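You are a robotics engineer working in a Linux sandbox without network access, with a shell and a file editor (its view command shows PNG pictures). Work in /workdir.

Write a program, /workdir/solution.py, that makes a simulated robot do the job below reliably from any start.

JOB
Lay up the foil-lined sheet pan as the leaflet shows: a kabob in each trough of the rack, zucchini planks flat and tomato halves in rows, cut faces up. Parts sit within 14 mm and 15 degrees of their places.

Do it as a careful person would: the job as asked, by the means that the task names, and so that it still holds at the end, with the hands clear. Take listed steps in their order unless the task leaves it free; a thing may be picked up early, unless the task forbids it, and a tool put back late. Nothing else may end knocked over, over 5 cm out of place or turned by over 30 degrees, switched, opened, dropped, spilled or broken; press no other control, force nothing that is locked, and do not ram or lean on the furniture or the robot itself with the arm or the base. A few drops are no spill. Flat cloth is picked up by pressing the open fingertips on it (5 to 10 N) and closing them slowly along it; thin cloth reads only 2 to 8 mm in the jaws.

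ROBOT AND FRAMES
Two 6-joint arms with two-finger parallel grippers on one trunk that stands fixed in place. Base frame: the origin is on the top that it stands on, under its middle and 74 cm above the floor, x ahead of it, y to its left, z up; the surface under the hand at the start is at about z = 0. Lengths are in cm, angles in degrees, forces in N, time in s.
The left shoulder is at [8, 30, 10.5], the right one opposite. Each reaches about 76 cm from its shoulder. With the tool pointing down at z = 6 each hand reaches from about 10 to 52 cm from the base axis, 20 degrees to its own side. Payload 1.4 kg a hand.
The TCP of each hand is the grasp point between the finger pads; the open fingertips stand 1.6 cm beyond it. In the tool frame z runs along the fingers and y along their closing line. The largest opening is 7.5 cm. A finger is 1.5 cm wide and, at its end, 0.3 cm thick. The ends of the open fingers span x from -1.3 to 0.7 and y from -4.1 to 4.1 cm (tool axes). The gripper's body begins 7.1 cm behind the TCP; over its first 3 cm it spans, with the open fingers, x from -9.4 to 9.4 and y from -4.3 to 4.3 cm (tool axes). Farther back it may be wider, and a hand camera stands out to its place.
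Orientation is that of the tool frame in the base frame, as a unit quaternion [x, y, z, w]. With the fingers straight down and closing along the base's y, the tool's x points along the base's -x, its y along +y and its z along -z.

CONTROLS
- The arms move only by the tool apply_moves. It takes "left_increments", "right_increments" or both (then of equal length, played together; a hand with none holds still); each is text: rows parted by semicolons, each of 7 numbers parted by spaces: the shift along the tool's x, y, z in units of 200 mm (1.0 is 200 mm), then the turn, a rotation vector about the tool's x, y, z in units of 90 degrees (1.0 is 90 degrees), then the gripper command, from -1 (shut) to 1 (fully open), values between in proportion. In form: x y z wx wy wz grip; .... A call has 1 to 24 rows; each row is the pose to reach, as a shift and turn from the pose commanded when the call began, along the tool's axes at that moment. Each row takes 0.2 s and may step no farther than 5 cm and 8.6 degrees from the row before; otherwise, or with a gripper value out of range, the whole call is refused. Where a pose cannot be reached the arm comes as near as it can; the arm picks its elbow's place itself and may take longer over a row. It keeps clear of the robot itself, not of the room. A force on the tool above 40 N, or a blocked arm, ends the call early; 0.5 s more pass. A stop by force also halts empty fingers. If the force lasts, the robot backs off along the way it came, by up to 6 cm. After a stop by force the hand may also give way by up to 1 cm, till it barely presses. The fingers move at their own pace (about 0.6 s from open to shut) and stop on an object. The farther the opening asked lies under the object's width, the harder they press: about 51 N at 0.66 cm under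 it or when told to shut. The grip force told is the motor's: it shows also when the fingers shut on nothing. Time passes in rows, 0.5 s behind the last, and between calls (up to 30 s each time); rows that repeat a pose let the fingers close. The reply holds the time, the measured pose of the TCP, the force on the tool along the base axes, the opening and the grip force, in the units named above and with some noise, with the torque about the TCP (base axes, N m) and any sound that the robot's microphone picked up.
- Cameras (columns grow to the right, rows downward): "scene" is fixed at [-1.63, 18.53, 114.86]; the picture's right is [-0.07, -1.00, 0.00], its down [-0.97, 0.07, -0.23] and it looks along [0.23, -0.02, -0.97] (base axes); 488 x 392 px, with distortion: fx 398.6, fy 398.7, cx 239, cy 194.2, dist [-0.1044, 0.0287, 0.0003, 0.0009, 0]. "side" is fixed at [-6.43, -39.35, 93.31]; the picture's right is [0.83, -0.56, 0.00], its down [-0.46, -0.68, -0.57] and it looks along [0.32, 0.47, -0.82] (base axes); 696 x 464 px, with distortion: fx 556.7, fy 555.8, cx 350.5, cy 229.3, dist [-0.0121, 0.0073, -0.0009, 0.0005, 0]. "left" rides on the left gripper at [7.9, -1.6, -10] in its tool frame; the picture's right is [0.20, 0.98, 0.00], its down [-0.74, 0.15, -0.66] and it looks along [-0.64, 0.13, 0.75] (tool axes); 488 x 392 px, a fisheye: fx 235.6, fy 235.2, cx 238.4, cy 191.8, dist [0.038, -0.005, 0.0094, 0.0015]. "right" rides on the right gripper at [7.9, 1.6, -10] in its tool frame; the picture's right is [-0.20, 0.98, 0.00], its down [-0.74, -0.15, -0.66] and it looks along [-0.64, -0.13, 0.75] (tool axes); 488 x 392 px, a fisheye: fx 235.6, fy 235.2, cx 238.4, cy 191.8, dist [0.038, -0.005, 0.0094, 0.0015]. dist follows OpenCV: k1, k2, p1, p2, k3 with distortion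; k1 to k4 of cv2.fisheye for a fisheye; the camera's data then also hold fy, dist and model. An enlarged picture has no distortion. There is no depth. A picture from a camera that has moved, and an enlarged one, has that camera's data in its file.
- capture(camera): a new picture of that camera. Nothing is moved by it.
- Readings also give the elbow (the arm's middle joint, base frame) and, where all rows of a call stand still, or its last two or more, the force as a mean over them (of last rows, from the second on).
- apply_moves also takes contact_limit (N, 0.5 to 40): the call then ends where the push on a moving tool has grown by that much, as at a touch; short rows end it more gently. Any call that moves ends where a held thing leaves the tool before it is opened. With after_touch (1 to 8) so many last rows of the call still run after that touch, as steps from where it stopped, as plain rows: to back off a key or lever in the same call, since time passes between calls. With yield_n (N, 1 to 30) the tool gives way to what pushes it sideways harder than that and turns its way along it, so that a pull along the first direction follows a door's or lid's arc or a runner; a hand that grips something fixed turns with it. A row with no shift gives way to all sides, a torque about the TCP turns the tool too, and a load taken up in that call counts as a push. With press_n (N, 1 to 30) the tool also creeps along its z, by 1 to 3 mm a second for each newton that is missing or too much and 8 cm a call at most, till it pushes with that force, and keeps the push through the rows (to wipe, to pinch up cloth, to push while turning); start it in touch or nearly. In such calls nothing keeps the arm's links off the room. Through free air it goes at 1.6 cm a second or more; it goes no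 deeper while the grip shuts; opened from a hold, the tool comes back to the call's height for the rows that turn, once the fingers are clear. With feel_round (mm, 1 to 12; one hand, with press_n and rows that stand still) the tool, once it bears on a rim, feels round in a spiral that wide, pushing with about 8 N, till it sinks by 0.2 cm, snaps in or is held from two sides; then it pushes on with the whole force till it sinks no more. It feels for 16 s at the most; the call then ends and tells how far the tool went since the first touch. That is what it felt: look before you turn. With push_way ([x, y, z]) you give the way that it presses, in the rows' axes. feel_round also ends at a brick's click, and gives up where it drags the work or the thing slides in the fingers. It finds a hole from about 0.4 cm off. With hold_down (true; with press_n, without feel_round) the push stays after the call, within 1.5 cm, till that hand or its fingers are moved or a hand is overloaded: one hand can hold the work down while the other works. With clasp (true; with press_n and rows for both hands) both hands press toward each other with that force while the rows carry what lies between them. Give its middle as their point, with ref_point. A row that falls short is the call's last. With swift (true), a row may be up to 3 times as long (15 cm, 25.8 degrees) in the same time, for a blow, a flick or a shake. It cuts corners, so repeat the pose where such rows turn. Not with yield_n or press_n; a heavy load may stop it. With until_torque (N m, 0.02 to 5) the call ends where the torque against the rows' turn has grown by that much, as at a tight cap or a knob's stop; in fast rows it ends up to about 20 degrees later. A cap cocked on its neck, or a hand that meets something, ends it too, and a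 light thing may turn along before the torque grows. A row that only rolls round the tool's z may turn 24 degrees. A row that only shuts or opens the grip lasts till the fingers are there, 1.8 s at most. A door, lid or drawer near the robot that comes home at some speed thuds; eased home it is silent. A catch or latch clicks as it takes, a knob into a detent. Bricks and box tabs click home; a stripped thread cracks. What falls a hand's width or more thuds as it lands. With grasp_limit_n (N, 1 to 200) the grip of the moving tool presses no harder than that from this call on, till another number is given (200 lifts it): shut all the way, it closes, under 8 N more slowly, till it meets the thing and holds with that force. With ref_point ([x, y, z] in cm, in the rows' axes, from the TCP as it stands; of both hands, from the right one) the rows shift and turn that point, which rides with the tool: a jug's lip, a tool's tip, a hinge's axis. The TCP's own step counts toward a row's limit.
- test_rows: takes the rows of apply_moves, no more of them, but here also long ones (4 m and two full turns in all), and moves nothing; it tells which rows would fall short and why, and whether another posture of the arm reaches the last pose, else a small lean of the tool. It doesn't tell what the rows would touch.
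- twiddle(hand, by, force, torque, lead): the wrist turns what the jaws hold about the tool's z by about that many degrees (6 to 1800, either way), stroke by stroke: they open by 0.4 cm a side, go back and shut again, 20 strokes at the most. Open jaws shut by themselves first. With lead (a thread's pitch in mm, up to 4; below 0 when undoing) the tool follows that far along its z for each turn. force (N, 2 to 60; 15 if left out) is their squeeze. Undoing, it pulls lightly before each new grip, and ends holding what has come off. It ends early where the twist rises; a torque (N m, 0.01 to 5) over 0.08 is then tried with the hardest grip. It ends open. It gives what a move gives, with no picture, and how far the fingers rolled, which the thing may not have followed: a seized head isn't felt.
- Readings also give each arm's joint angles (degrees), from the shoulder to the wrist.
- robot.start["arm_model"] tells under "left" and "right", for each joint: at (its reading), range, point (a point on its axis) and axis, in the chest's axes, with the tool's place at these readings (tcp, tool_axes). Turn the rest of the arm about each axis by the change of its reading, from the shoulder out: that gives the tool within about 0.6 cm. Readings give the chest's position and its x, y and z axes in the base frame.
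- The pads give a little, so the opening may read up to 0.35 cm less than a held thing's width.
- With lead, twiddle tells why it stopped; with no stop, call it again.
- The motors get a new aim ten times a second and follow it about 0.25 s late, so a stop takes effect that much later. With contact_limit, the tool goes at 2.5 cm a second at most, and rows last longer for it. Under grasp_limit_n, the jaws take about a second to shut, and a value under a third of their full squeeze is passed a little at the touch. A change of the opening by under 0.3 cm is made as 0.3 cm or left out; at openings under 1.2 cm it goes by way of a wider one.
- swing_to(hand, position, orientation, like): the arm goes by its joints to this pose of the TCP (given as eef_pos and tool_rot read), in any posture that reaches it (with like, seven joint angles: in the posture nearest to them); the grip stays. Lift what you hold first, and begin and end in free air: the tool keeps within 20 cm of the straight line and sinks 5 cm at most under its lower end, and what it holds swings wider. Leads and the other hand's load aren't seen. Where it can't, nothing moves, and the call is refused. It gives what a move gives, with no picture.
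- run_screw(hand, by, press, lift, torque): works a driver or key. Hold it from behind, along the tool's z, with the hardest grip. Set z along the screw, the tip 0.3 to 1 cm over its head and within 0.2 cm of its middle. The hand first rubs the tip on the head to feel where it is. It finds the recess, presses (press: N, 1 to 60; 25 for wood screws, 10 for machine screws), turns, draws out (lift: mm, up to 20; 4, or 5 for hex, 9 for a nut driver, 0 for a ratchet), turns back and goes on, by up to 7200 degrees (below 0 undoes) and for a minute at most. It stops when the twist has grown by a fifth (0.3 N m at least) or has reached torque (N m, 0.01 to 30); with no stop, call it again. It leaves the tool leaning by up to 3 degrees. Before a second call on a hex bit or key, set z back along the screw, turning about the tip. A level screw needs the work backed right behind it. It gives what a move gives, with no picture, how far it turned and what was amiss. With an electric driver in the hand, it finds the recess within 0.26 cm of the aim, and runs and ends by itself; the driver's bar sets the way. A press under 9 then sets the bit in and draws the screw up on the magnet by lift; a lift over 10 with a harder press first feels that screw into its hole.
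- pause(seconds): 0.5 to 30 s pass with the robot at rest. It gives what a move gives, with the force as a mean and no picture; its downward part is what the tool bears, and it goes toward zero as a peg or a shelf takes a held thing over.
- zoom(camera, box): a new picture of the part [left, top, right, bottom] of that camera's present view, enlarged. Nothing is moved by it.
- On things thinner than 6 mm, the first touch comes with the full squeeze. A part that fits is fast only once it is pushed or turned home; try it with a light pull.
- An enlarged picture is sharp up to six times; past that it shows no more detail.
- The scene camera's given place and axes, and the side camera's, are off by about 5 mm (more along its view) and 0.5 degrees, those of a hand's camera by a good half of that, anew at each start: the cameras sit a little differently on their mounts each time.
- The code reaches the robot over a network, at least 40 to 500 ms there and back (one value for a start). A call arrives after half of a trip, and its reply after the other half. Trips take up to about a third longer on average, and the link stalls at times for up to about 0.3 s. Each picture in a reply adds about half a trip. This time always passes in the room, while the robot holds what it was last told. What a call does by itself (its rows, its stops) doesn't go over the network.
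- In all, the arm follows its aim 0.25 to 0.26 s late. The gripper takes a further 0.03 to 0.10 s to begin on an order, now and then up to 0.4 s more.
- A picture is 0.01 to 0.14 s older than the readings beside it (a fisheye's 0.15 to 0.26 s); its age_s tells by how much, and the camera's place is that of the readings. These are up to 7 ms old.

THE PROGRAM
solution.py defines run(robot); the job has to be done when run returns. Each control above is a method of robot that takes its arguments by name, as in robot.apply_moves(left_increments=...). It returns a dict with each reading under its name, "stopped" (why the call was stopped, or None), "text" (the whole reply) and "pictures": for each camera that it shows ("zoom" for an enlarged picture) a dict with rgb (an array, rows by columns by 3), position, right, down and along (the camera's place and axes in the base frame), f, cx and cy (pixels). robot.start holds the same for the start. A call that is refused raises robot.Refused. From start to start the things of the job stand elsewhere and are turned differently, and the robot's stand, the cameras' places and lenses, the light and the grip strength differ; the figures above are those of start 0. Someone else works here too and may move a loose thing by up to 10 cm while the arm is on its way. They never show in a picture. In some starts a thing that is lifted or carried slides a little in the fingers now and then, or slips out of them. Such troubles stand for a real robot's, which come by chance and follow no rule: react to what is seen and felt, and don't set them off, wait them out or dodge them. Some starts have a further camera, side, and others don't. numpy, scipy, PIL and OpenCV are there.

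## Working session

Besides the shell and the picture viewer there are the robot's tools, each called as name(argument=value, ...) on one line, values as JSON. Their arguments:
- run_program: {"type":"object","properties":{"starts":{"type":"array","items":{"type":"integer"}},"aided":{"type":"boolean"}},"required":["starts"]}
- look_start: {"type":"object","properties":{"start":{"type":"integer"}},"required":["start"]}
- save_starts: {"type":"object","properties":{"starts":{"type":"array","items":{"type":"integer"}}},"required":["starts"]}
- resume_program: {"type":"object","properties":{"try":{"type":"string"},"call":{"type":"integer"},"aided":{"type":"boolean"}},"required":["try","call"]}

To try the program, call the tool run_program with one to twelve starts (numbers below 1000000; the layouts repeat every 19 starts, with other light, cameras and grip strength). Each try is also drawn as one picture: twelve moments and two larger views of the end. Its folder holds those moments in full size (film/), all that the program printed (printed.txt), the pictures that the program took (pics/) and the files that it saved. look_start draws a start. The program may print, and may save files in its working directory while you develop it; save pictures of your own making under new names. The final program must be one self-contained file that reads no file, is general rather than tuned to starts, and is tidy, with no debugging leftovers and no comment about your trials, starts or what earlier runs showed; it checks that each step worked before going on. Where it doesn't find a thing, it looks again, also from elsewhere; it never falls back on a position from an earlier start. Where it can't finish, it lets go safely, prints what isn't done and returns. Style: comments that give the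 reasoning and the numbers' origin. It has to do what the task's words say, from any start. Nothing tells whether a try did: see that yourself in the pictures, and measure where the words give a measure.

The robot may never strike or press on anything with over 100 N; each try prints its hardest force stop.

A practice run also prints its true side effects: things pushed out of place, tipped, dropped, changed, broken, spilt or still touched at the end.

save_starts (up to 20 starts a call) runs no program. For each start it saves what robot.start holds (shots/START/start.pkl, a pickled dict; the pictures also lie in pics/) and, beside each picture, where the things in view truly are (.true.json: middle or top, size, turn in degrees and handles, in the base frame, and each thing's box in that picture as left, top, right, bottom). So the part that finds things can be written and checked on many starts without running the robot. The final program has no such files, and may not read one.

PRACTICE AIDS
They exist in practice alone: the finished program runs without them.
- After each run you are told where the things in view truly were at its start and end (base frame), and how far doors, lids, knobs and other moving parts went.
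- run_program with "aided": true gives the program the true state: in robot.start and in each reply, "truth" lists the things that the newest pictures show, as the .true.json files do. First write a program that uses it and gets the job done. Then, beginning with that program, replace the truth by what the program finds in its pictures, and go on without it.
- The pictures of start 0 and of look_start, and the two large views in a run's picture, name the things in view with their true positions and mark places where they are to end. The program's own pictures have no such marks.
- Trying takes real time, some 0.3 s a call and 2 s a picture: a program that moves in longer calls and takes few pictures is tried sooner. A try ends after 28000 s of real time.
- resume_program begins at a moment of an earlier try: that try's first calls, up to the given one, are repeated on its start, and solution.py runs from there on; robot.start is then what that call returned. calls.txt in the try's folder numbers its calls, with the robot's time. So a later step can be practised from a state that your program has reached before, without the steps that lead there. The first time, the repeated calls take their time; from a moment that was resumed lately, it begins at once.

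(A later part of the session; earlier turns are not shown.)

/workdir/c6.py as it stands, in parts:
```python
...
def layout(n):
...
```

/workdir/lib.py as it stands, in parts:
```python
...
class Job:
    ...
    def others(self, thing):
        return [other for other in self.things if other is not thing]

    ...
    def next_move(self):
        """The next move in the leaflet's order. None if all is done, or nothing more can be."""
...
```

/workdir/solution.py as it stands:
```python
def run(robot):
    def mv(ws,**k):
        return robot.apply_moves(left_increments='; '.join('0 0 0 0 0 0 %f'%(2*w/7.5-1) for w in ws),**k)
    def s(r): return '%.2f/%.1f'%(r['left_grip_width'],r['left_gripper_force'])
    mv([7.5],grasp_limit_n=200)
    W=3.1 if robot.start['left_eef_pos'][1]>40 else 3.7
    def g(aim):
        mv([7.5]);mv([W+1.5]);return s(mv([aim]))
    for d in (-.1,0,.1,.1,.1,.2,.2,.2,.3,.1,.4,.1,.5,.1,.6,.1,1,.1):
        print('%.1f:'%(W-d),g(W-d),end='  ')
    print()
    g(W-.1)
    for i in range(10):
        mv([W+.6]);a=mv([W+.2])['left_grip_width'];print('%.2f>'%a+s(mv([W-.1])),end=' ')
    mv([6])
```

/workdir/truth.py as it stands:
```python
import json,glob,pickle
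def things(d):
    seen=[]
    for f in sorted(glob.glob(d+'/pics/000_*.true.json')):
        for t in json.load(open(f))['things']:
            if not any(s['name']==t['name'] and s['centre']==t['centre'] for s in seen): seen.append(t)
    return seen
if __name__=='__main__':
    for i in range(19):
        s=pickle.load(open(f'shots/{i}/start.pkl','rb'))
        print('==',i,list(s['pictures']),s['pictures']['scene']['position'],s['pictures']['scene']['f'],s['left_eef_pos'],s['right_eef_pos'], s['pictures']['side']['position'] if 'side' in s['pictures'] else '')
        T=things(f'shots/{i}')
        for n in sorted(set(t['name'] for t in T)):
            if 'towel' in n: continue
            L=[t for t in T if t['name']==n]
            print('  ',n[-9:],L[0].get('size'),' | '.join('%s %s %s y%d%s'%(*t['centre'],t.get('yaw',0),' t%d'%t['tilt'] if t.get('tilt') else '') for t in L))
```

```bash
cd /workdir && cat src/p5*.py
```

```text
# ---------------------------------------------------------------- planning

class Relief:
    """How high everything on the counter stands, for keeping the hand clear of it."""

    def __init__(self, things, towel):
        self.chart = chart = Chart(.2)
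        points = chart.points(0)
        z = floor_at(things, points)
        for thing in things:
            if thing.kind == 'leaflet':
                x, y, _ = np.moveaxis(thing.local(points), -1, 0)
                z[(x > 0) & (np.abs(y) < 21)] = np.minimum(x * 1.75 + .5, 27)[(x > 0) & (np.abs(y) < 21)]
                z[x > 20.5] = 99                        # it stands with its back to the wall
            elif thing.kind == 'rack':
                x, y, _ = np.moveaxis(thing.local(points), -1, 0)
                inside = (np.abs(x) < 6.2) & (np.abs(y) < 9.4)
                z[inside & (np.abs(y[..., None] - ROWS).min(-1) < 1.65)] = thing.p[2] + RIM_Z
                z[inside & (np.abs(x) > 5.9)] = thing.p[2] + 1.3
        for thing in things:
            if thing.kind in FOOD:
                area = chart.paint(thing.hull())
                z[area] = np.maximum(z[area], thing.hull()[:, 2].max())
        cloth = np.zeros(chart.shape, np.uint8)
        cloth[tuple(chart.index(towel).T)] = 1
        z = np.maximum(z, 5 * cv2.dilate(cloth, chart.disc(.8)))
        # The robot's own feet and mast, and the wall to its right, which is 63 cm away or more.
        for foot in FOOT_AXIS.values():
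            z[norm(points[..., :2] - foot[:2]) < 5.5] = 15
        z[norm(points) < 5] = 40
        z[points[..., 1] < min([-62] + [thing.p[1] - 13 for thing in things if thing.kind in FOOD])] = 99
        self.heights = {margin: cv2.dilate(z.astype(np.float32), chart.disc(margin)) for margin in (.2, .5, 1.3)}

    def room(self, points, margin):
        """How far each point is above all that lies within the margin of it."""
        return points[:, 2] - self.heights[margin][tuple(self.chart.index(points).T)]

    def body_room(self, side, p, R, margin=1.3):
        elbow, forearm, wrist = posture(side, p, R)[1][2:5]
        links = np.array([(elbow + forearm) / 2, forearm, wrist])[:, None] + ring(4, -3)[::4]
        return self.room(np.vstack([BODY @ R.T + p, links.reshape(-1, 3)]), margin)


def overlap(a, b, margin):
    """Whether two things come within the margin of each other, seen from above."""
    grown = (a.hull()[:, None] + ring(margin, 0)[::3]).reshape(-1, 3)
    outlines = [cv2.convexHull(points[:, :2].astype(np.float32)) for points in (grown, b.hull())]
    return cv2.intersectConvexConvex(*outlines)[0] > 0


def crowding(things, spot, margin):
    """The parts that lie on or near the spot; the rack that bears it does not count."""
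    return [thing for thing in things if thing.kind in STEPS and overlap(spot, thing, margin)
            and not (thing.kind == 'rack' and spot.p[2] > thing.p[2] + .6)]


# Per kind: the width between the pads, the height above the middle at which they bear (the widest
# part), how far the fingertips may reach past that (best first), and the gaps to try beside it.
GRIPS = {'rack': (3.5, RIM_Z, (1., .7, .45), (.38,)),
         'kabob': (3.1, 0., (.9, .6, .3), (1., .6, .3)),
         'plank': (3.7, .6, (1., .75, .5), (1., .6, .3)),
         'tomato': (4.8, .8, (1.2, .9, .6), (.9, .6, .3))}
TILTS = (0, -10, 10, 18, -20, 25, -30, 31, 36, 40, 44, 47)
LEANS = {'rack': (0,), 'kabob': (0, -8, 8, -15, 15, -22, 22, -28, 28, -33, 33),
         'plank': (0, -7, 7, -14, 14, -20, 20), 'tomato': (0, -7, 7, -13, 13)}
RELEASE_GAP = .25
LIFT = 1.5
HOVER = 3.5         # the fingertips then clear any food that lies on the counter or a platter

# What must be the same where a thing is taken and where it is put down: the tool's tilt and lean,
# where it holds the thing (along and across, from its middle) and how deep the fingers reach.
Style = collections.namedtuple('Style', 'tilt lean along across depth')
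# A hand's pose round a thing. With a skew, the closing jaws turn the thing by that angle.
Grasp = collections.namedtuple('Grasp', 'cost hand style p R opening skew')
Plan = collections.namedtuple('Plan', 'cost thing take put place')


def back(R, height):
    """The shift backwards along the fingers that raises the tool by that height."""
    return R[:, 2] * height / R[2, 2]


def grasps(hand, thing, relief, release=False, styles=None, stretch=False):
    """The cheapest grasp of each style for taking the thing, or for letting it go there.

    Upright is best; tilting and leaning the tool lengthens the reach. A kabob is round, so it may
    be put down with another lean than it was taken with; a tomato may be taken from any side.
    With stretch, a long thing may also be taken askew or near one end, and a tomato with a lean.
    """
    kind = thing.kind
    width, level, depths, gaps = GRIPS[kind]
    yaws = range(0, 360, 12) if kind == 'tomato' else (thing.yaw, thing.yaw + 180)
    holds = grid((0, -2.5, 2.5), ROWS[1:3]).tolist() if kind == 'rack' else [(0, 0)]        # its inner troughs
    leans, skews = LEANS[kind] if stretch or styles or kind != 'tomato' else (0,), (0,)
    if stretch and kind in ('kabob', 'plank'):
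        holds, skews = [(x, 0) for x in (0, -1.5, 1.5, -2.8, 2.8)], (0, -18, 18, -32, 32)
    if styles is not None:
        holds = {(style.along, style.across) for style in styles}
    best = {}
    if norm(thing.p - FOOT_AXIS[hand.side]) > 73:
        return best
    for yaw, tilt, lean, hold, skew in itertools.product(yaws, TILTS, leans, holds, skews):
        choices = [Style(tilt, 0 if kind == 'kabob' else lean, *hold, depth) for depth in depths]
        choices = [style for style in choices if styles is None or style in styles]
        if not choices:
            continue
        R = tool_axes(yaw + skew, tilt, lean)
        centre = thing.p + thing.R @ about(2, yaw - thing.yaw) @ [*hold, level] - .1 * R[:, 0]
        # An empty hand comes and goes along its fingers; a load goes straight up and down.
        p = centre - (TIP - depths[0]) * R[:, 2]
        base = hand.strain(p, R)
        if (base == np.inf or hand.strain(p + (HOVER + 1 if release else LIFT) * UP, R) == np.inf
                or hand.strain(p + back(R, HOVER + 1), R) == np.inf):
            continue
        base += (tilt / 30) ** 2 + (lean / (14 if kind == 'kabob' else 9)) ** 2 + (skew / 20) ** 2 + abs(hold[0]) / 1.5
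        # Askew, the thing is wider between the pads, and their own breadth (2.4) adds to that.
        span = (width + 2.4 * np.sin(np.radians(abs(skew)))) / np.cos(np.radians(skew))
        lowest = (finger_points(width) @ R[2]).reshape(-1, 2).min(0)
        for style in choices:
            p = centre - (TIP - style.depth) * R[:, 2]
            body = relief.body_room(hand.side, p, R, .5).min()
            # Leaning, the higher finger must still reach well below a flat thing's upper edge.
            if body < .4 or (kind != 'kabob' and p[2] + lowest.max() > centre[2] - .3):
                continue
            crowded = ramp(-relief.body_room(hand.side, p, R).min(), -1.5, 0)
            for gap in (RELEASE_GAP,) if release else gaps:
                opening = min(span + 2 * gap, OPEN)
                points = finger_points(opening) @ R.T + p
                tight, roomy = relief.room(points, .2).min(), relief.room(points, .5).min()
                cost = (base + 1.5 * (depths[0] - style.depth) + (0 if release else 1.5 * (gaps[0] - gap) ** 2)
                        + 2 * max(.35 - tight, 0) + .6 * ramp(-roomy, 0, .5) + crowded)
                if tight > .08 and (style not in best or cost < best[style].cost):
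                    best[style] = Grasp(cost, hand, style, p, R, opening, skew)
    return best


def cheapest(by_style, count):
    return sorted(by_style, key=lambda style: by_style[style].cost)[:count]


def least_cost(options):
    return min((option.cost for option in options), default=np.inf)


def lifted(thing):
    """The thing as it is let go: just above its seat, so that it is never pressed on it."""
    return Thing(thing.kind, thing.p + (.3 if thing.kind == 'kabob' else .15) * UP, thing.R)


def release_pose(held, grasp, place, relief):
    """The planned pose for letting go, corrected for how the thing truly lies in the fingers."""
    hand, goal = grasp.hand, lifted(place)
    yaw = 0 if held.kind == 'tomato' else wrap(place.yaw - heading(grasp.R @ held.R[:, 0]), 180)
    level = about(2, yaw) @ grasp.R
    axes = level @ held.R
    # A slant of a few degrees is within the error of measuring it; a kabob's roll does not matter.
    slant = np.cross(axes[:, 2], place.R[:, 2])
    if held.kind == 'kabob':
        slant = np.cross(axes[:, 0], place.R[:, 0]) * np.sign(axes[:, 0] @ place.R[:, 0])
    slant *= ramp(np.degrees(norm(slant)), *((1.5, 3) if held.kind == 'rack' else (4, 8)))
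    for share in (1, .6, .3, 0):
        R = turn(share * slant) @ level
        p = goal.p - R @ held.p
        p[2] += goal.hull()[:, 2].min() - (held.hull() @ R.T + p)[:, 2].min()
        if (max(hand.strain(p, R), hand.strain(p + HOVER * UP, R)) < np.inf and relief.body_room(hand.side, p, R, .5).min() > .3
                and relief.room(finger_points(hand.width + 2 * RELEASE_GAP) @ R.T + p, .2).min() > 0):
            break
    return p, R


def free_spots(things, relief, thing, near):
    """Places off the pan, on flat ground, where the thing would have room all round; nearest first."""
    spots = grid(np.arange(14, 54, 2.5), np.arange(-45, 60, 2.5))
    round_it = rounded(*(HULL[thing.kind][:, :2].max(0) + .4), 1, 0)
    round_it = np.vstack([(round_it + np.roll(round_it, 1, 0)) / 2, round_it]) * np.array([.3, .65, 1])[:, None, None]
    for xy in spots[np.argsort(norm(spots - near[:2]))]:
        for yaw in (0,) if thing.kind == 'tomato' else (90, 0, 45, 135):
            spot = rest(things, thing.kind, xy, yaw)
            below = round_it.reshape(-1, 3) @ spot.R.T + spot.p - HALF_HEIGHT[thing.kind] * UP
            if (below[0, 2] < .45 and relief.room(below, 1.3).min() > -.05 and norm(spot.p - thing.p) > 3
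                    and not any(pan.kind == 'pan' and overlap(spot, pan, .1) for pan in things)):
                yield spot


def plans(hands, things, relief, thing, place, suits=bool):
    """Ways to move the thing towards its place, best first.

    What no hand can take and put in one go, or only awkwardly, is first set down within easy
    reach of the hand that suits its place. With no place given, it is just put out of the way,
    on a spot that `suits`.
    """
    def pairs(takes, puts, target, extra=0):
        return [Plan(takes[style].cost + puts[style].cost + extra, thing, takes[style], puts[style], target)
                for style in takes if style in puts]

    for stretch in (False, True):
        takes = {hand: grasps(hand, thing, relief, stretch=stretch) for hand in hands}
        easiest = min(least_cost(takes[hand].values()) for hand in hands)
        if easiest < 3:
            break
    if easiest == np.inf:
        return []
    found, near = [], thing.p
    if place is not None:
        puts = {hand: grasps(hand, lifted(place), relief, True) for hand in hands}
        found = [plan for hand in hands for plan in pairs(takes[hand], puts[hand], place)]
        finisher = min(hands, key=lambda hand: least_cost(puts[hand].values()))
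        if not puts[finisher]:
            return []
        away = thing.p - FOOT_AXIS[finisher.side]
        near = FOOT_AXIS[finisher.side] + 28 * away / norm(away)
    if least_cost(found) > easiest + 2:
        relays = []
        for spot in itertools.islice(filter(suits, free_spots(things, relief, thing, near)), 200):
            onward = 0
            if place is not None:
                again = grasps(finisher, spot, relief, False, cheapest(puts[finisher], 3))
                onward = 1.2 + least_cost(pairs(again, puts[finisher], place))
            for hand in hands if onward < np.inf else ():
                there = grasps(hand, lifted(spot), relief, True, cheapest(takes[hand], 4))
                relays += pairs(takes[hand], there, spot, onward)
            if len(relays) > 30:
                break
        found += relays
    return sorted(found, key=lambda plan: plan.cost)


def route(hand, start, goal, relief, load, margin):
    """Poses from start to goal, as low as will keep `load` (points in tool axes) `margin` above all.

    The hand swings round its arm's foot, which keeps the wrist within its range. At each end it
    may first rise, draw in or out, or step aside, to get clear of the leaflet, a wall or the foot.
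    """
    foot = FOOT_AXIS[hand.side]

    def polar(p, R):
        azimuth = heading(p - foot)
        yaw, tilt, lean = tool_angles(R)
        return np.array([azimuth, norm((p - foot)[:2]), p[2], wrap(yaw - azimuth), tilt, lean])

    def pose(azimuth, radius, z, yaw, tilt, lean):
        return np.r_[foot[:2] + radius * about(2, azimuth)[:2, 0], z], tool_axes(azimuth + yaw, tilt, lean)

    def room(p, R):
        return np.r_[relief.room(load @ R.T + p, 1.3) - margin, relief.body_room(hand.side, p, R) - 1]

    def leg(a, b, least=0, spared=0):
        change = np.abs(b - a)
        count = 1 + int(max(np.hypot(np.radians(change[0]) * max(a[1], b[1]), norm(change[1:3])) / 1.7,
                            (abs(b[0] + b[3] - a[0] - a[3]) + norm(change[4:])) / 3.2))
        for k in sorted(range(1, count + 1), key=lambda k: k * .618 % 1):       # scattered, to fail early
            p, R = pose(*(a + (b - a) * k / count))
            if (room(p, R) < least).any() or (k > spared and hand.strain(p, R) == np.inf):
                return None
        return [pose(*(a + (b - a) * k / count)) for k in range(count + 1)]

    ends = [polar(*start), polar(*goal)]

    @functools.lru_cache(None)
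    def way_out(which, rise, radius, aside):
        end = ends[which]
        radius = radius or end[1]
        # The tool may tilt less where it is drawn in or out, and the arm can rise only when it is.
        upright = min(radius / end[1], end[1] / radius) ** 2
        via = np.r_[end[0] + aside, radius, end[2] + rise, end[3], end[4:] * upright]
        if room(*pose(*via)).min() < 0:
            return None
        # Points that begin close to something may stay as close, but come no closer.
        poses = leg(end, via, np.minimum(room(*pose(*end)), 0) - .05, 1)
        return poses and (via, poses)

    def effort(which, rise, radius, aside):
        return rise + (1 + abs(radius - ends[which][1]) / 8 if radius else 0) + abs(aside) / 5

    options = list(itertools.product((0, 1, 2, 3.5, 5, 8), (0, 46, 38, 30, 24, 19), (0, -15, 15)))
    for first, last in sorted(itertools.product(options, options), key=lambda two: effort(0, *two[0]) + effort(1, *two[1])):
        if way_out(0, *first) and way_out(1, *last):
            (a, out), (b, home) = way_out(0, *first), way_out(1, *last)
            middle = leg(a, b)
            if middle:
                return out[1:] + middle[1:] + home[-2:0:-1] + [goal]
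    return None
```

```bash
cd /workdir && cat src/p6*.py
```

```text
# ---------------------------------------------------------------- the job

# Places are in the pan's frame (x away from the robot, y to the
# left), measured off its drawing "from above"; the kabobs' places are the rack's troughs.
PLACES = {'rack': [(0, 8.5)],
          'plank': [(x, -3.65) for x in (7.25, 2.42, -2.42, -7.25)],
          'tomato': [(x, -11.8) for x in (6.5, 0, -6.5)]}
COUNT = {'rack': 1, 'kabob': 4, 'plank': 4, 'tomato': 3}
# Soft food dents from 7 N, and a grip by force overshoots at the touch. So the jaws are sent to a
# set opening just under the width: that presses food with 3 to 6 N, and the steel rack with 25.
SQUEEZED = {'rack': 2.9, 'kabob': 2.9, 'plank': 3.5, 'tomato': 4.5}
TOUCH = 8           # N; well above what the joints' friction shows in a slow move
# Where the arms wait (azimuth outwards, radius): behind the work, or else spread to either side.
PARKS = ((125, 22), (20, 36), (75, 19))
ROUNDS = 45         # twelve moves do the job; the rest is for relays and mishaps


class Job:
    def __init__(self, robot):
        self.robot = robot
        self.hands = [Hand(robot, side) for side in ('left', 'right')]
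        self.scene = View(robot.start['pictures']['scene'])
        self.things, self.towel = [], np.zeros((0, 3))
        self.moves = collections.Counter()              # made so far for each step
        self.setbacks = 0                               # moves in a row that failed
        self.close_views = []                           # of a spot where a thing was looked for in vain

    def all(self, kind):
        return [thing for thing in self.things if thing.kind == kind]

    def others(self, thing):
        return [other for other in self.things if other is not thing]

    def relief(self, without=None):
        return Relief(self.others(without), self.towel)

    # ---- looking

    def zoom(self, centre, half):
        """An enlarged scene picture of the counter round the centre."""
        uv = self.scene.project(np.c_[grid((-1, 1), (-1, 1)) * half + centre, np.full(4, 2.)])
        frame = np.array(self.scene.free.shape[::-1])
        size = frame * min((np.ptp(uv, axis=0) / frame).max(), 1)
        corner = np.clip((uv.min(0) + uv.max(0) - size) / 2, 0, frame - size)
        box = [int(value) for value in (*corner, *(corner + size))]
        return View(self.robot.zoom(camera='scene', box=box)['pictures']['zoom'])

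    def overview(self, park):
        for hand in self.hands:
            self.park(hand, *park)
        return [self.zoom((x, y), (24, 28)) for x in (14, 52) for y in (-36, 6, 48)]

    def survey(self):
        """Finds everything afresh."""
        views, expected = self.overview(PARKS[0]), self.all('rack')
        self.things = []
        self.towel = self.note(views, expected)

    def note(self, views, racks=()):
        """Adds what the views show and is not known yet. Returns the points that the towel covers."""
        if not self.all('pan'):
            self.things = find_fixtures(views)
        for expected in [] if self.all('rack') else [*racks, None]:
            # A close picture of where the rack should be, or else of wherever it seems to be.
            rough = expected or find_rack(views, self.things, Chart(.2, (0, -24), (64, 76)), range(0, 180, 3))[0]
            close = self.zoom(rough.p[:2], (15, 15))
            rack, match = find_rack([close], self.things, Chart(.08, rough.p[:2] - 16, rough.p[:2] + 16),
                                    rough.yaw + np.arange(-4, 4.1, .8), expected)
            dbg_rack(self, close, rack, match, self.things)                                    #D
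            if match > (1.4 if expected else 1.1):
                self.things.append(rack)
                break
        food, towel = find_food(views, self.things)
        self.things += [thing for thing in food if all(norm(thing.p - other.p) > 2.5 for other in self.all(thing.kind))]
        dbg_survey(self, views)                                                                #D
        return towel

    def other_views(self):
        """Views from elsewhere: with the arms parked differently, then from each hand all round it."""
        while self.close_views:
            yield [self.close_views.pop()]
        for park in PARKS[1:]:
            yield self.overview(park)
        for hand, other in (self.hands, self.hands[::-1]):
            self.park(other, *PARKS[0])
            for azimuth, (radius, yaw) in itertools.product((-70, -25, 20, 65), ((20, -80), (30, 0))):
                if self.look_from(hand, *hand.station(azimuth, radius, 15, yaw)):
                    view = hand.picture()
                    hand.locate(view, self.things)
                    yield [hand.in_room(view)]

    def search(self, kind, count):
        """Looks on until that many things of the kind are known."""
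        log('SEARCH', kind)                                                                    #D
        for views in self.other_views():
            self.note(views)
            if len(self.all(kind)) >= count:
                break
        for hand in self.hands:
            self.park(hand, *PARKS[0])

    # ---- moving

    def travel(self, hand, p, R, relief, load=None):
        """Through the air to the pose; with a load it goes low and slowly."""
        points = finger_points(hand.width)
        points, margin = (points, 2.) if load is None else (np.vstack([points, load.hull()]), 1.)
        poses = route(hand, hand.pose(), (p, R), relief, points, margin)
        if poses is None:
            raise Stopped('there is no clear way')
        hand.follow(poses[1:-1:2] + poses[-1:] if load is None else poses, 3.8 if load is None else 2.2)

    def look_from(self, hand, p, R):
        """Takes the empty hand there, if it can."""
        try:
            self.travel(hand, p, R, self.relief())
        except Stopped:
            return False
        return True

    def park(self, hand, azimuth, radius):
        station = hand.station(azimuth, radius, 13)
        if norm(hand.pose()[0] - station[0]) > 3 and not self.look_from(hand, *station):
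            p, R = hand.pose()                          # from a tight spot, the way out is backwards
            hand.follow([(p + back(R, 4), R)], 1.)
            self.travel(hand, *station, self.relief())
        if hand.grip < 1:
            hand.jaws(OPEN)                             # after a grip, the jaws are exact again only from here

    def calibrate(self, hand):
        """Looks at the platter and the pan from a few sides, to learn the arm's errors."""
        foot = FOOT_AXIS[hand.side]
        platter = min(self.all('platter') or self.all('pan'), key=lambda thing: norm(thing.p - foot))
        between = (platter.p + self.all('pan')[0].p) / 2
        for centre, yaw, tilt in ((platter.p, 0, 0), (platter.p, 70, 10), (between, 0, 20), (between, -70, 0)):
            away = (centre - foot)[:2]
            p = np.r_[foot[:2] + away * np.clip(norm(away), 24, 38) / norm(away), 10]
            if self.look_from(hand, p, tool_axes(heading(away) + yaw, tilt)):
                hand.locate(hand.picture(), self.things)
        self.park(hand, *PARKS[0])

    def take(self, thing, grasp):
        """Picks the thing up. Returns its pose in the tool's frame."""
        hand, kind = grasp.hand, thing.kind
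        hand.jaws(grasp.opening)
        self.travel(hand, grasp.p + back(grasp.R, HOVER), grasp.R, self.relief())
        view = hand.picture()
        hand.locate(view, self.things)
        view = hand.in_room(view)
        slack = spread([.2, .2, .1], [1, 1, 1.5]) if kind == 'rack' else spread([.5, .5, .15], [1.5, 1.5, 5])
        if thing.R[2, 2] < .9999:                       # on an edge, its height and tilt are only guessed
            slack = slack + spread([0, 0, .25], [3, 3, 0])
        motion = best_fit(view, [thing], thing.p, slack, 4)[0]
        seen = thing.moved(motion, thing.p)
        support = view.support(seen)[0]
        dbg_seen(hand, view, seen, motion, support)                                            #D
        if support < .5:
            self.close_views = [view]
            raise Stopped('it is no longer where it was')
        self.close_views = []
        swing = about(2, 0 if kind == 'tomato' else np.degrees(motion[5]))
        p, R = seen.p + swing @ (grasp.p - thing.p), swing @ grasp.R
        hand.arrive(p + back(R, HOVER - 1), R, .2, 1.5)
        hand.arrive(p + back(R, .7), R, .2, 1., contact_limit=TOUCH)
        dbg_force(hand, p + back(R, .7))                                                       #D
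        hand.arrive(p, R, .12, .5, contact_limit=TOUCH)
        dbg_force(hand, p)                                                                     #D
        for further in (0, .3, .6):                     # the jaws make no smaller steps
            hand.jaws(SQUEEZED[kind] - further)
            log('shut', hand.width, hand.force)                                                #D
            if hand.holds():
                break
        else:
            raise Stopped('the jaws closed on nothing')
        p, R = hand.pose()
        seen = seen.moved(np.r_[np.zeros(5), np.radians(grasp.skew)], p + R[:, 2])
        held = Thing(kind, (seen.p - p) @ R, R.T @ seen.R)
        held.p[1] = -grasp.style.across                 # the jaws centre it
        hand.follow([(p + LIFT * UP, R), (p + LIFT * UP + back(R, HOVER - LIFT), R)], 1.)
        return self.inspect(hand, held)[0]

    def inspect(self, hand, held):
        """How the thing lies in the fingers now, and the view with the thing masked out."""
        if not hand.holds():
            raise Stopped('it slipped out of the fingers')
        view = hand.picture()
        guess, pads = Thing(held.kind, held.p + hand.finger_shift(), held.R), hand.finger_shift() + [0, 0, .7]
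        slack = spread([.3, .15, .2], [3, 3, 1]) if held.kind == 'rack' else spread([.5, .12, .3], [5, 8, 3])
        motion = best_fit(view, [guess], pads, slack, 6)[0]
        seen = guess.moved(motion, pads)
        support = view.support(seen)[0]
        dbg_seen(hand, view, seen, motion, support)                                            #D
        if support > .4:
            held = Thing(held.kind, seen.p - hand.finger_shift(), seen.R)
        return held, view.masked(seen.hull())

    def put(self, thing, held, grasp, place):
        """Carries the held thing to the place and lets it go there."""
        hand, relief = grasp.hand, self.relief(thing)
        p, R = release_pose(held, grasp, place, relief)
        self.travel(hand, p + HOVER * UP, R, relief, held)
        held, view = self.inspect(hand, held)
        hand.locate(view, self.others(thing))
        log('  pan support', hand.in_room(view).support(self.all('pan')[0]))                    #D
        p, R = release_pose(held, grasp, place, relief)
        hand.arrive(p + (HOVER - .5) * UP, R, .2, 1.5)
        hand.arrive(p + .7 * UP, R, .2, 1., contact_limit=TOUCH)
        dbg_force(hand, p + .7 * UP)                                                           #D
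        with contextlib.suppress(Stopped):              # a touch this low is the seat itself
            hand.arrive(p, R, .12, .5, contact_limit=TOUCH)
        dbg_force(hand, p)                                                                     #D
        self.things = self.others(thing) + [place]
        self.let_go(hand)

    def let_go(self, hand):
        """Opens just enough not to touch the neighbours, and draws back along the fingers."""
        hand.jaws(hand.width + 2 * RELEASE_GAP + .2)
        log('opened', hand.width)                                                              #D
        p, R = hand.pose()
        hand.follow([(p + back(R, max(7 - p[2], 1)), R)], 1.2)

    def carry_out(self, plan):
        """Makes the move. After a mishap the hand ends empty and clear, ready for a new survey."""
        hand, held = plan.take.hand, None
        try:
            held = self.take(plan.thing, plan.take)
            self.put(plan.thing, held, plan.put, plan.place)
            self.setbacks = 0
        except Stopped as reason:
            print(f'The {plan.thing.kind} needs another try: {reason}.')
            self.setbacks += 1
            if held is not None and hand.holds():
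                with contextlib.suppress(Stopped):      # back where it came from
                    return self.put(plan.thing, held, plan.take, plan.thing)
            with contextlib.suppress(Stopped):
                if hand.holds():                        # or at least down onto whatever is below
                    p, R = hand.pose()
                    hand.follow([(np.r_[p[:2], plan.take.p[2]], R)], .5, contact_limit=4)
            self.let_go(hand)

    # ---- deciding

    def places(self, kind):
        pan = self.all('pan')[0]
        if kind == 'kabob':
            rack = self.all('rack')[0]
            spots = sorted((rack.p + y * rack.R[:, 1] for y in ROWS), key=lambda p: -p[0])
            return [rest([pan, rack], kind, p[:2], rack.yaw) for p in spots]
        return [rest([pan], kind, (pan.p + pan.R @ [x, y, 0])[:2], pan.yaw + 90) for x, y in PLACES[kind]]

    def state(self, kind):
        """The step's empty places, far ones first, and its things that are not in place.

        While a step is in hand, its things must lie well within the 1.4 cm and 15 degrees that
        are allowed. Later on, or after some tries, only what is near those limits is mended.
        """
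        fussy = self.moves[kind] < COUNT[kind] + 5 and not any(self.moves[later] for later in STEPS[STEPS.index(kind) + 1:])
        shift, degrees = ((.6, 3) if fussy else (1.1, 6)) if kind == 'rack' else ((.8, 9) if fussy else (1.15, 12))

        def fits(thing, place):
            return (norm((thing.p - place.p)[:2]) < shift
                    and (kind == 'tomato' or abs(wrap(thing.yaw - place.yaw, 180)) < degrees))

        places, things = self.places(kind), self.all(kind)
        return ([place for place in places if not any(fits(thing, place) for thing in things)],
                [thing for thing in things if not any(fits(thing, place) for place in places)])

    def choose(self, options):
        """The best plan that has a clear way. After repeated setbacks, another one than before."""
        def passable(plan):
            take, put = plan.take, plan.put
            fingers = finger_points(take.opening)
            load = np.vstack([fingers, (plan.thing.hull() - take.p) @ take.R])
            above = take.p + back(take.R, HOVER), take.R
            return (route(take.hand, take.hand.pose(), above, self.relief(), fingers, 2.)
                    and route(take.hand, above, (put.p + HOVER * UP, put.R), self.relief(plan.thing), load, 1.))

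        options = sorted(options, key=lambda plan: plan.cost)[:40]
        skip = 2 * max(self.setbacks - 1, 0) % max(len(options), 1)
        return next(filter(passable, options[skip:] + options[:skip]), None)

    def deliveries(self, loose, empty, gone=()):
        """Plans that bring a loose thing towards an empty place, were the things in `gone` away."""
        for thing in loose:
            things = [other for other in self.others(thing) if other not in gone]
            free = [place for place in empty if not crowding(things, place, .2)]
            if free and not (thing.kind == 'rack' and crowding(things, thing, .1)):
                # Filling from the far side, the hand never has to pass over what it has laid.
                place = min(free, key=lambda place: norm(place.p - thing.p))
                place = place if norm(place.p - thing.p) < 4 else free[0]
                for plan in plans(self.hands, things, Relief(things, self.towel), thing, place)[:12]:
                    yield plan._replace(cost=plan.cost + norm(thing.p - place.p) / 10)

    def plan_step(self, empty, loose):
        """The next move of a step: a thing to an empty place, or else a hindrance out of the way."""
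        plan = self.choose(self.deliveries(loose, empty))
        for margin, thing in itertools.product((.2, 1.5, 4., 12.), loose):
            if plan is not None:
                break
            spots = [thing] + empty
            near = {other for spot in spots for other in crowding(self.others(thing), spot, margin) if other.kind in FOOD}
            if near and any(self.deliveries([thing], empty, near)):
                plan = self.choose(
                    option for other in near
                    for option in plans(self.hands, self.others(other), self.relief(other), other, None,
                                        lambda aside: not crowding(spots, aside, margin + 1))[:4])
        return plan

    def next_move(self):
        """The next move in the leaflet's order. None if all is done, or nothing more can be."""
        for kind in STEPS:
            empty, loose = self.state(kind)
            if empty and not loose:
                self.search(kind, len(self.all(kind)) + 1)
                empty, loose = self.state(kind)
            if empty:
                self.moves[kind] += 1
                return self.plan_step(empty, loose)
        return None

    def work(self):
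        for number in range(ROUNDS + 1):
            self.survey()
            if not self.all('pan'):
                self.search('pan', 1)
            if not self.all('pan'):
                raise Stopped('the pan is not to be seen')
            if number == 0:
                for hand in self.hands:
                    self.calibrate(hand)
                continue
            plan = self.next_move() if number < ROUNDS else None
            if plan is None:
                return
            log('MOVE', plan.thing.kind, plan.thing.p, plan.thing.yaw, '->', plan.place.p, plan.take.hand.side, np.array(plan.take.style), 'lean', tool_angles(plan.take.R)[2], 'skew', plan.take.skew, plan.take.opening, plan.take.cost, plan.put.cost)  #D
            self.carry_out(plan)

    def report(self):
        ready = self.all('pan') and self.all('rack')
        lacking = {kind: len(self.state(kind)[0]) if ready else COUNT[kind] for kind in STEPS}
        if any(lacking.values()):
            print('Not in place: ' + ', '.join(f'{count} x {kind}' for kind, count in lacking.items() if count))
        else:
            print('The pan is laid up as the leaflet shows.')


def run(robot):
    job = Job(robot)
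    try:
        job.work()
    except Stopped as reason:
        print(f'Giving up: {reason}.')
    job.report()
```

```bash
cd /workdir && cat c6.py shim.py build.py sub.py dev.py
```

```text
from dev import *
from truth import things
import sys
class FR:
    def __init__(s,st): s.start=st
def layout(n):
    st=pickle.load(open(f'shots/{n}/start.pkl','rb'));J=Job(FR(st));T=things(f'shots/{n}');J.things=true_things(T)
    pan=J.all('pan')[0]
    if not J.all('leaflet'): J.things+=[t for t in find_fixtures([J.scene]) if t.kind=='leaflet' and abs(t.p[0]-pan.p[0]-18)<4 and abs(t.p[1]-pan.p[1])<4] or [Thing('leaflet',[pan.p[0]+18,pan.p[1],0],np.eye(3))]
    J.things=[rest(J.things,t.kind,t.p[:2],t.yaw) if t.kind in STEPS else t for t in J.things]
    tw=[t for t in T if 'towel' in t['name']]
    if tw: J.towel=grid(np.arange(-9,9,.2),np.arange(-9,9,.2),[0])+tw[0]['centre']
    for t in J.things:
        if t.kind in FOOD: J.towel=J.towel[norm(J.towel[:,None,:2]-t.hull()[:,:2]).min(1)>2.5]
    for h in J.hands: h.p,h.R=h.station(125,22,13)
    return J
def dry(J,verbose=True):
    for k in range(24):
        t0=time.time();m=J.next_move()
        if m is None: break
        _,thing,take,put,place=m;h=take.hand
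        J.things=J.others(thing)+[place]
        r=route(h,(put.p+back(put.R,max(7-put.p[2],1)),put.R),h.station(125,22,13),J.relief(),finger_points(5),2)
        relay=not any(norm(place.p-q.p)<.1 for q in J.places(thing.kind))
        if verbose and (relay or take.cost+put.cost>2 or not r or time.time()-t0>8): print(thing.kind,thing.p[:2],'RELAY %s'%place.p[:2] if relay else '',h.side[0],np.array(take.style),np.array([tool_angles(take.R)[2],take.skew,take.opening,take.cost,put.cost]),'' if r else 'NOHOME',round(time.time()-t0,1))
    print(k,'moves',end=' ');J.report()
if __name__=='__main__':
  for n in map(int,sys.argv[1:]):
    J=layout(n);print('==',n);dry(J)
import pickle,time,traceback
np.set_printoptions(suppress=True,linewidth=170,precision=2)
LOG=open('log.txt','w');STATE={'n':0,'truth':None,'t':0};REC=[]
def log(*a):
    print('%4d %3d'%(STATE['t'],STATE['n']),*[round(float(x),2) if isinstance(x,(float,np.floating)) else x for x in a],file=LOG,flush=True)
def _draw(view,things,im=None,col=(255,0,255)):
    im=view.rgb[...,::-1].copy() if im is None else im
    for t in things:
        for u in view.project(t.outline(view.P)[0]):
            if abs(u).max()<3000: cv2.circle(im,(int(u[0]*8),int(u[1]*8)),5,col,-1,cv2.LINE_AA,3)
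    return im
def dbg_locate(hand,view,near,motion,p,score,cov):
    log('  locate',hand.side,'m',motion*[1,1,1,57,57,57],'score',score,'sd',np.sqrt(cov[:3,:3].trace()/3))
    cv2.imwrite('%03d_loc.jpg'%STATE['n'],_draw(view,[t.moved(motion,p) for t in near]))
def dbg_seen(hand,view,seen,motion,support):
    log('  seen',seen.kind,seen.p,'m',motion*[1,1,1,57,57,57],'support',support)
    cv2.imwrite('%03d_seen.jpg'%STATE['n'],_draw(view,[seen],col=(0,255,255)))
RACKS=[]
def dbg_rack(job,view,rack,match,fixtures):
    T=job.robot.truth.get(STATE['n'],[]);tr=[t for t in T if 'rack' in t['name']]
    log('rack',rack.p,rack.yaw,'match',match,'truth',[(t['centre'],t['yaw']) for t in tr])
    v=copy.copy(view);v.maps=None;v.free=None
    RACKS.append((v,T,[(t.kind,t.p,t.R) for t in fixtures],(rack.p,rack.R),match))
    pickle.dump([(r[0].__dict__,*r[1:]) for r in RACKS],open('racks.pkl','wb'))
def dbg_force(hand,p):
    log('  at',hand.pose()[0]-p,'F',hand.reply[hand.side+'_wrist_force'])
def dbg_survey(job,views):
    ch=Chart(.2)
    for v in views:
        for i,c in enumerate('bgr'): v.maps[c]=v.rgb[...,2-i].astype(np.float32)
    m=ch.mosaic(views,'bgr',2)[0];im=np.dstack([m[c] for c in 'bgr']).astype(np.uint8)
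    im[tuple(ch.index(job.towel[::7]).T)]=(255,255,0)
    for t in job.things:
        P=t.outline(job.scene.P)[0];r=P-job.scene.P;P=job.scene.P+r*((2-job.scene.P[2])/r[:,2:])
        im[tuple(ch.index(P).T)]=(255,0,255) if t.kind not in FOOD else (0,0,0) if t.kind=='plank' else (255,255,255)
    cv2.imwrite('%03d_survey.jpg'%STATE['n'],im[::-1,::-1])
    log('survey',' '.join('%s(%.1f %.1f %d%s)'%(t.kind[:3],*t.p[:2],t.yaw,' q%.2f'%t.q if hasattr(t,'q') and t.q<.6 else '') for t in sorted(job.things,key=lambda t:t.kind)))
    REC.append((STATE['n'],[(t.kind,t.p,t.R) for t in job.things],job.towel[::3],[(h.causes,h.finger_shift()) for h in job.hands]))
    pickle.dump(REC,open('rec.pkl','wb'))
class _Robot:
    def __init__(s,r): s.r=r;s.start=r.start;s.Refused=r.Refused;s.truth={}
    def __getattr__(s,name):
        f=getattr(s.r,name)
        def call(**k):
            STATE['n']+=1
            r=f(**k)
            STATE['t']=r.get('time_s',STATE['t'])
            if r.get('truth'): s.truth[STATE['n']]=r['truth']
            if r.get('stopped'): log('  STOPPED',r['stopped'],r['text'][-400:].replace('\n',' | '))
            for line in r.get('text','').split('\n'):
                if 'sound' in line or 'short' in line: log('  TEXT',line[:200])
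            return r
        return call
_run=run
def run(robot):
    r=_Robot(robot)
    try: _run(r)
    except Exception: log(traceback.format_exc());print(traceback.format_exc()[-600:])
    finally: pickle.dump(r.truth,open('truth.pkl','wb'))
import glob,sys,re
parts=sorted(glob.glob('/workdir/src/p*.py'))
src=''.join(open(p).read() for p in parts)
clean=''.join(l for l in src.splitlines(True) if not l.rstrip().endswith('#D'))
open('/workdir/lib.py','w').write(src+'\ndef log(*a): pass\ndbg_rack=dbg_locate=dbg_seen=dbg_force=dbg_survey=log\n')
if sys.argv[1:]==['final']: open('/workdir/solution.py','w').write(clean)
elif len(sys.argv)>1: open('/workdir/solution.py','w').write(src+''.join('\n'+open(a).read() for a in sys.argv[1:]))
def sub(f,a,b):
    f='/workdir/src/'+[n for n in __import__('os').listdir('/workdir/src') if n.startswith(f)][0]
    s=open(f).read();assert s.count(a)==1,(f,a,s.count(a));open(f,'w').write(s.replace(a,b))
def between(f,a,b,new):
    f='/workdir/src/'+[n for n in __import__('os').listdir('/workdir/src') if n.startswith(f)][0]
    s=open(f).read();assert s.count(a)==1,(f,a,s.count(a));i=s.index(a);j=s.index(b,i) if b else len(s);open(f,'w').write(s[:i]+new+s[j:])
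import pickle,glob,os,time
import lib
from lib import *
from mont import mont
np.set_printoptions(suppress=True,linewidth=170,precision=2)
def kind_of(n):
    for k in('tomato','plank','rack','kabob','platter','pan','leaflet','towel'):
        if k in n: return k
def true_things(T):
    out=[]
    for t in T:
        k=kind_of(t['name'])
        if k in(None,'towel'): continue
        R=about(2,t['yaw']);p=np.array(t['centre'],float)
        if k=='leaflet': R=about(2,t['yaw']+90);p=p-9*R[:,0];p[2]=0
        out.append(Thing(k,p,R))
    return out
def draw(view,things,im=None,col=(255,0,255)):
    im=view.rgb[...,::-1].copy() if im is None else im
    for t in things:
        for u in view.project(t.outline(view.P)[0]):
            if abs(u).max()<3000: cv2.circle(im,(int(u[0]*8),int(u[1]*8)),5,col,-1,cv2.LINE_AA,3)
    return im
import json
def load_view(path):
    d=json.load(open(path[:-4]+'.json'));d['rgb']=cv2.imread(path)[...,::-1].copy();return View(d)
```

```bash
cd /workdir && python3 build.py shim.py && cat > c9.py <<'E'
from c6 import *
J=layout(8)
for k in range(24):
    m=J.next_move()
    if m is None: break
    _,thing,take,put,place=m
    print(k,thing.kind,thing.p,round(thing.yaw),'->',place.p,take.hand.side,np.array(take.style),take.cost,put.cost,flush=True)
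    if k>=8: pickle.dump([(t.kind,t.p,t.R) for t in J.things],open(f'/tmp/l8_{k}.pkl','wb'))
    J.things=J.others(thing)+[place]
    if k>11: break
E
timeout 550 python3 -u c9.py
```

```text
0 rack [32.6 49.5  1.7] 0 -> [37.34 25.69  1.7 ] left [0.   0.   0.   2.36 1.  ] 0.0 0.0
1 kabob [46.9  46.8   1.95] 2 -> [44.42 25.32  2.9 ] left [10.   0.   0.   0.   0.9] 0.1111111111111111 0.29214297510083326
2 kabob [47.2  53.    1.95] 15 -> [39.7  25.56  2.9 ] left [10.   0.   0.   0.   0.9] 0.1111111111111111 0.29214297510083326
3 kabob [52.8  68.3   1.55] -138 -> [34.99 25.81  2.9 ] left [36.   0.   0.   0.   0.9] 1.44 1.9773014329121625
4 kabob [60.9  51.5   1.55] -84 -> [30.27 26.06  2.9 ] left [0.  0.  0.  0.  0.6] 4.000293127875563 0.45000000000000007
5 plank [15.  11.3  0.9] 114 -> [43.95 13.18  1.3 ] left [0. 0. 0. 0. 1.] 0.0 0.0
6 plank [42.7 -9.2  1.3] -88 -> [19.  10.   0.9] right [0. 0. 0. 0. 1.] 0.0 0.0
7 plank [19.  10.   0.9] 90 -> [39.13 13.43  1.3 ] left [0. 0. 0. 0. 1.] 0.0 0.6
8 plank [49.3 -8.4  1.3] -95 -> [19.  12.5  0.9] right [10.  0.  0.  0.  1.] 0.35111111111111115 0.1111111111111111
9 plank [19.  12.5  0.9] 90 -> [34.29 13.68  1.3 ] left [0. 0. 0. 0. 1.] 0.0 0.6
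10 plank [34.29 13.68  1.3 ] 87 -> [19.  12.5  0.9] left [0. 0. 0. 0. 1.] 1.740924529107963 0.0
11 plank [19.  12.5  0.9] 90 -> [34.29 13.68  1.3 ] left [0. 0. 0. 0. 1.] 0.0 0.6
12 plank [34.29 13.68  1.3 ] 87 -> [19.  12.5  0.9] left [0. 0. 0. 0. 1.] 1.740924529107963 0.0
```

run_program(starts=[1,3,4], aided=true)

```text
start 1: the program ran to its end; ended at 1214 s after 659 calls; force stops 0; side effects: none; picture: runs/020_start1/film.png
truly, at the start (base frame, cm): foil-lined sheet pan middle [33.9, 7.5, 1.2], turned -3.0 degrees; kabob rack middle [26.8, 38.0, 1.7], turned 3.0 degrees; shaped beef kabob middle [39.3, 42.5, 1.9], turned -177.0 degrees; zucchini plank middle [24.5, -19.2, 1.3], turned -86.0 degrees; shaped beef kabob middle [32.7, 53.8, 1.6], turned -177.0 degrees; zucchini plank middle [31.1, -18.4, 1.3], turned -93.0 degrees; shaped beef kabob middle [59.2, 43.8, 1.5], turned -25.0 degrees; zucchini plank middle [37.7, -19.2, 1.3], turned -88.0 degrees; shaped beef kabob middle [40.9, 30.7, 1.9], turned 1.0 degrees; zucchini plank middle [44.3, -18.4, 1.3], turned -95.0 degrees; tomato half middle [25.9, -29.5, 1.6], turned -90.0 degrees; tomato half middle [34.0, -31.1, 1.6], turned -57.0 degrees; tomato half middle [58.1, -23.7, 1.2], turned -121.0 degrees; vegetable platter middle [34.4, -23.5, 0.6], turned -90.0 degrees; meat platter middle [33.6, 38.4, 0.6], turned -87.0 degrees; checked tea towel middle [30.6, -54.0, 1.8], its own corners [[27.6, -46.0, 0.1], [21.8, -51.8, 1.8], [37.5, -64.5, 0.1], [44.5, -49.7, 0.1]], 33% lying open
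truly, at the end (base frame, cm): foil-lined sheet pan middle [34.8, 7.4, 1.2], turned -3.0 degrees; kabob rack middle [35.5, 15.6, 1.7], turned -94.0 degrees; shaped beef kabob middle [37.9, 15.4, 2.9], turned -94.0 degrees; zucchini plank middle [32.6, 3.7, 1.3], turned -93.0 degrees; shaped beef kabob middle [33.1, 15.6, 2.9], turned 86.0 degrees; zucchini plank middle [37.5, 3.4, 1.3], turned -94.0 degrees; shaped beef kabob middle [28.3, 16.0, 2.8], turned -94.0 degrees; zucchini plank middle [42.4, 3.0, 1.3], turned -94.0 degrees; shaped beef kabob middle [42.5, 15.0, 2.9], turned 86.0 degrees; zucchini plank middle [28.0, 3.9, 1.3], turned -92.0 degrees; tomato half middle [34.6, -4.4, 1.6], turned -42.0 degrees; tomato half middle [41.3, -4.9, 1.6], turned 52.0 degrees; tomato half middle [28.1, -3.9, 1.6], turned -96.0 degrees; checked tea towel middle [30.6, -54.0, 1.8], its own corners [[27.6, -46.0, 0.1], [21.8, -51.8, 1.8], [37.5, -64.5, 0.1], [44.5, -49.7, 0.1]], 33% lying open; meat platter middle [33.6, 38.4, 0.6], turned -87.0 degrees
The kabob needs another try: the held thing left the tool.
The tomato needs another try: the held thing left the tool.
The kabob needs another try: the force on the tool changed by as much as was asked.
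The kabob needs another try: the force on the tool changed by as much as was asked.
The tomato needs another try: the held thing left the tool.
The pan is laid up as the leaflet shows.

start 3: the program ran to its end; ended at 2061 s after 1082 calls; force stops 0; side effects: none; picture: runs/020_start3/film.png
truly, at the start (base frame, cm): foil-lined sheet pan middle [39.1, -3.2, 1.2], turned -1.0 degrees; kabob rack middle [29.7, 29.7, 1.7], turned -3.0 degrees; shaped beef kabob middle [41.2, 48.5, 1.5], turned 115.0 degrees; zucchini plank middle [11.2, -7.9, 0.9], turned -73.0 degrees; shaped beef kabob middle [43.5, 31.7, 1.9], turned -5.0 degrees; zucchini plank middle [33.9, -27.7, 1.3], turned -147.0 degrees; shaped beef kabob middle [43.8, 26.3, 1.9], turned -1.0 degrees; zucchini plank middle [42.7, -29.2, 1.3], turned -88.0 degrees; shaped beef kabob middle [42.9, 20.9, 1.9], turned -5.0 degrees; zucchini plank middle [49.3, -28.4, 1.3], turned -95.0 degrees; tomato half middle [30.9, -39.5, 1.6], turned -90.0 degrees; tomato half middle [30.3, -47.0, 1.3], turned -118.0 degrees; tomato half middle [59.1, -30.4, 1.2], turned -170.0 degrees; vegetable platter middle [39.4, -33.5, 0.6], turned -90.0 degrees; meat platter middle [36.5, 29.4, 0.6], turned -93.0 degrees; leaflet middle [66.4, -4.8, 13.3], turned -91.0 degrees
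truly, at the end (base frame, cm): foil-lined sheet pan middle [39.1, -3.2, 1.2], turned -1.0 degrees; kabob rack middle [39.3, 4.7, 1.7], turned -90.0 degrees; shaped beef kabob middle [32.0, 4.9, 2.8], turned -90.0 degrees; zucchini plank middle [36.9, -7.0, 1.3], turned -91.0 degrees; shaped beef kabob middle [36.9, 4.7, 2.8], turned -90.0 degrees; zucchini plank middle [46.6, -7.1, 1.3], turned -91.0 degrees; shaped beef kabob middle [41.7, 4.8, 2.8], turned -90.0 degrees; zucchini plank middle [41.8, -7.2, 1.3], turned -91.0 degrees; shaped beef kabob middle [46.6, 4.7, 2.9], turned -90.0 degrees; zucchini plank middle [32.2, -7.0, 1.3], turned -90.0 degrees; tomato half middle [30.9, -39.5, 1.6], turned -90.0 degrees; tomato half middle [30.5, -47.2, 1.2], turned -115.0 degrees; tomato half middle [59.1, -30.4, 1.2], turned -172.0 degrees
The kabob needs another try: the held thing left the tool.
The kabob needs another try: the held thing left the tool.
The kabob needs another try: the held thing left the tool.
The kabob needs another try: it is no longer where it was.
The kabob needs another try: the held thing left the tool.
The plank needs another try: the held thing left the tool.
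The plank needs another try: the held thing left the tool.
The plank needs another try: the held thing left the tool.
The plank needs another try: the held thing left the tool.
The plank needs another try: the held thing left the tool.
The plank needs another try: the held thing left the tool.
The plank needs another try: the held thing left the tool.
The plank needs another try: the held thing left the tool.
The plank needs another try: the held thing left the tool.
The plank needs another try: the held thing left the tool.
The plank needs another try: the held thing left the tool.
The plank needs another try: the held thing left the tool.
The plank needs another try: the held thing left the tool.
The plank needs another try: the held thing left the tool.
The plank needs another try: the held thing left the tool.
The plank needs another try: the held thing left the tool.
The plank needs another try: the held thing left the tool.
The plank needs another try: the held thing left the tool.
The plank needs another try: the held thing left the tool.
The plank needs another try: the held thing left the tool.
The plank needs another try: the held thing left the tool.
The tomato needs another try: the held thing left the tool.
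The tomato needs another try: the held thing left the tool.
The tomato needs another try: the held thing left the tool.
The tomato needs another try: the held thing left the tool.
The tomato needs another try: the held thing left the tool.
The tomato needs another try: the held thing left the tool.
The tomato needs another try: the held thing left the tool.
The tomato needs another try: the held thing left the tool.
Not in place: 3 x tomato

start 4: the program ran to its end; ended at 997 s after 554 calls; force stops 0; side effects: none; picture: runs/020_start4/film.png
truly, at the start (base frame, cm): foil-lined sheet pan middle [37.1, 3.2, 1.2], turned 3.0 degrees; kabob rack middle [32.6, 34.5, 1.7], turned 0.0 degrees; shaped beef kabob middle [46.9, 42.6, 1.9], turned 2.0 degrees; zucchini plank middle [18.5, -8.9, 0.9], turned 103.0 degrees; shaped beef kabob middle [47.1, 33.6, 1.9], turned -171.0 degrees; zucchini plank middle [36.1, -23.4, 1.3], turned -93.0 degrees; shaped beef kabob middle [54.3, 54.2, 1.5], turned 12.0 degrees; zucchini plank middle [42.7, -24.2, 1.3], turned -88.0 degrees; shaped beef kabob middle [46.3, 26.4, 1.9], turned -2.0 degrees; zucchini plank middle [49.3, -23.4, 1.3], turned -95.0 degrees; tomato half middle [30.9, -34.5, 1.6], turned -90.0 degrees; tomato half middle [43.1, -47.1, 1.2], turned -43.0 degrees; tomato half middle [28.4, -20.2, 1.6], turned 117.0 degrees; vegetable platter middle [39.4, -28.5, 0.6], turned -90.0 degrees; meat platter middle [39.4, 34.5, 0.6], turned -90.0 degrees; checked tea towel middle [35.6, -59.0, 1.8], its own corners [[32.6, -51.0, 0.1], [26.8, -56.8, 1.8], [42.5, -69.5, 0.1], [49.5, -54.7, 0.1]], 33% lying open
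truly, at the end (base frame, cm): foil-lined sheet pan middle [37.1, 3.2, 1.2], turned 3.0 degrees; kabob rack middle [36.8, 11.3, 1.7], turned -87.0 degrees; shaped beef kabob middle [34.3, 11.2, 2.9], turned -87.0 degrees; zucchini plank middle [34.9, -1.0, 1.3], turned 94.0 degrees; shaped beef kabob middle [39.2, 11.4, 2.9], turned 93.0 degrees; zucchini plank middle [44.7, -0.2, 1.3], turned -86.0 degrees; shaped beef kabob middle [29.6, 10.8, 2.8], turned -87.0 degrees; zucchini plank middle [39.9, -0.5, 1.3], turned -87.0 degrees; shaped beef kabob middle [44.0, 11.5, 2.9], turned -87.0 degrees; zucchini plank middle [30.3, -1.0, 1.3], turned -87.0 degrees; tomato half middle [38.1, -8.9, 1.6], turned -29.0 degrees; tomato half middle [31.4, -9.0, 1.6], turned -19.0 degrees; tomato half middle [44.7, -8.5, 1.6], turned -143.0 degrees
The rack needs another try: the held thing left the tool.
The kabob needs another try: the held thing left the tool.
The pan is laid up as the leaflet shows.
```

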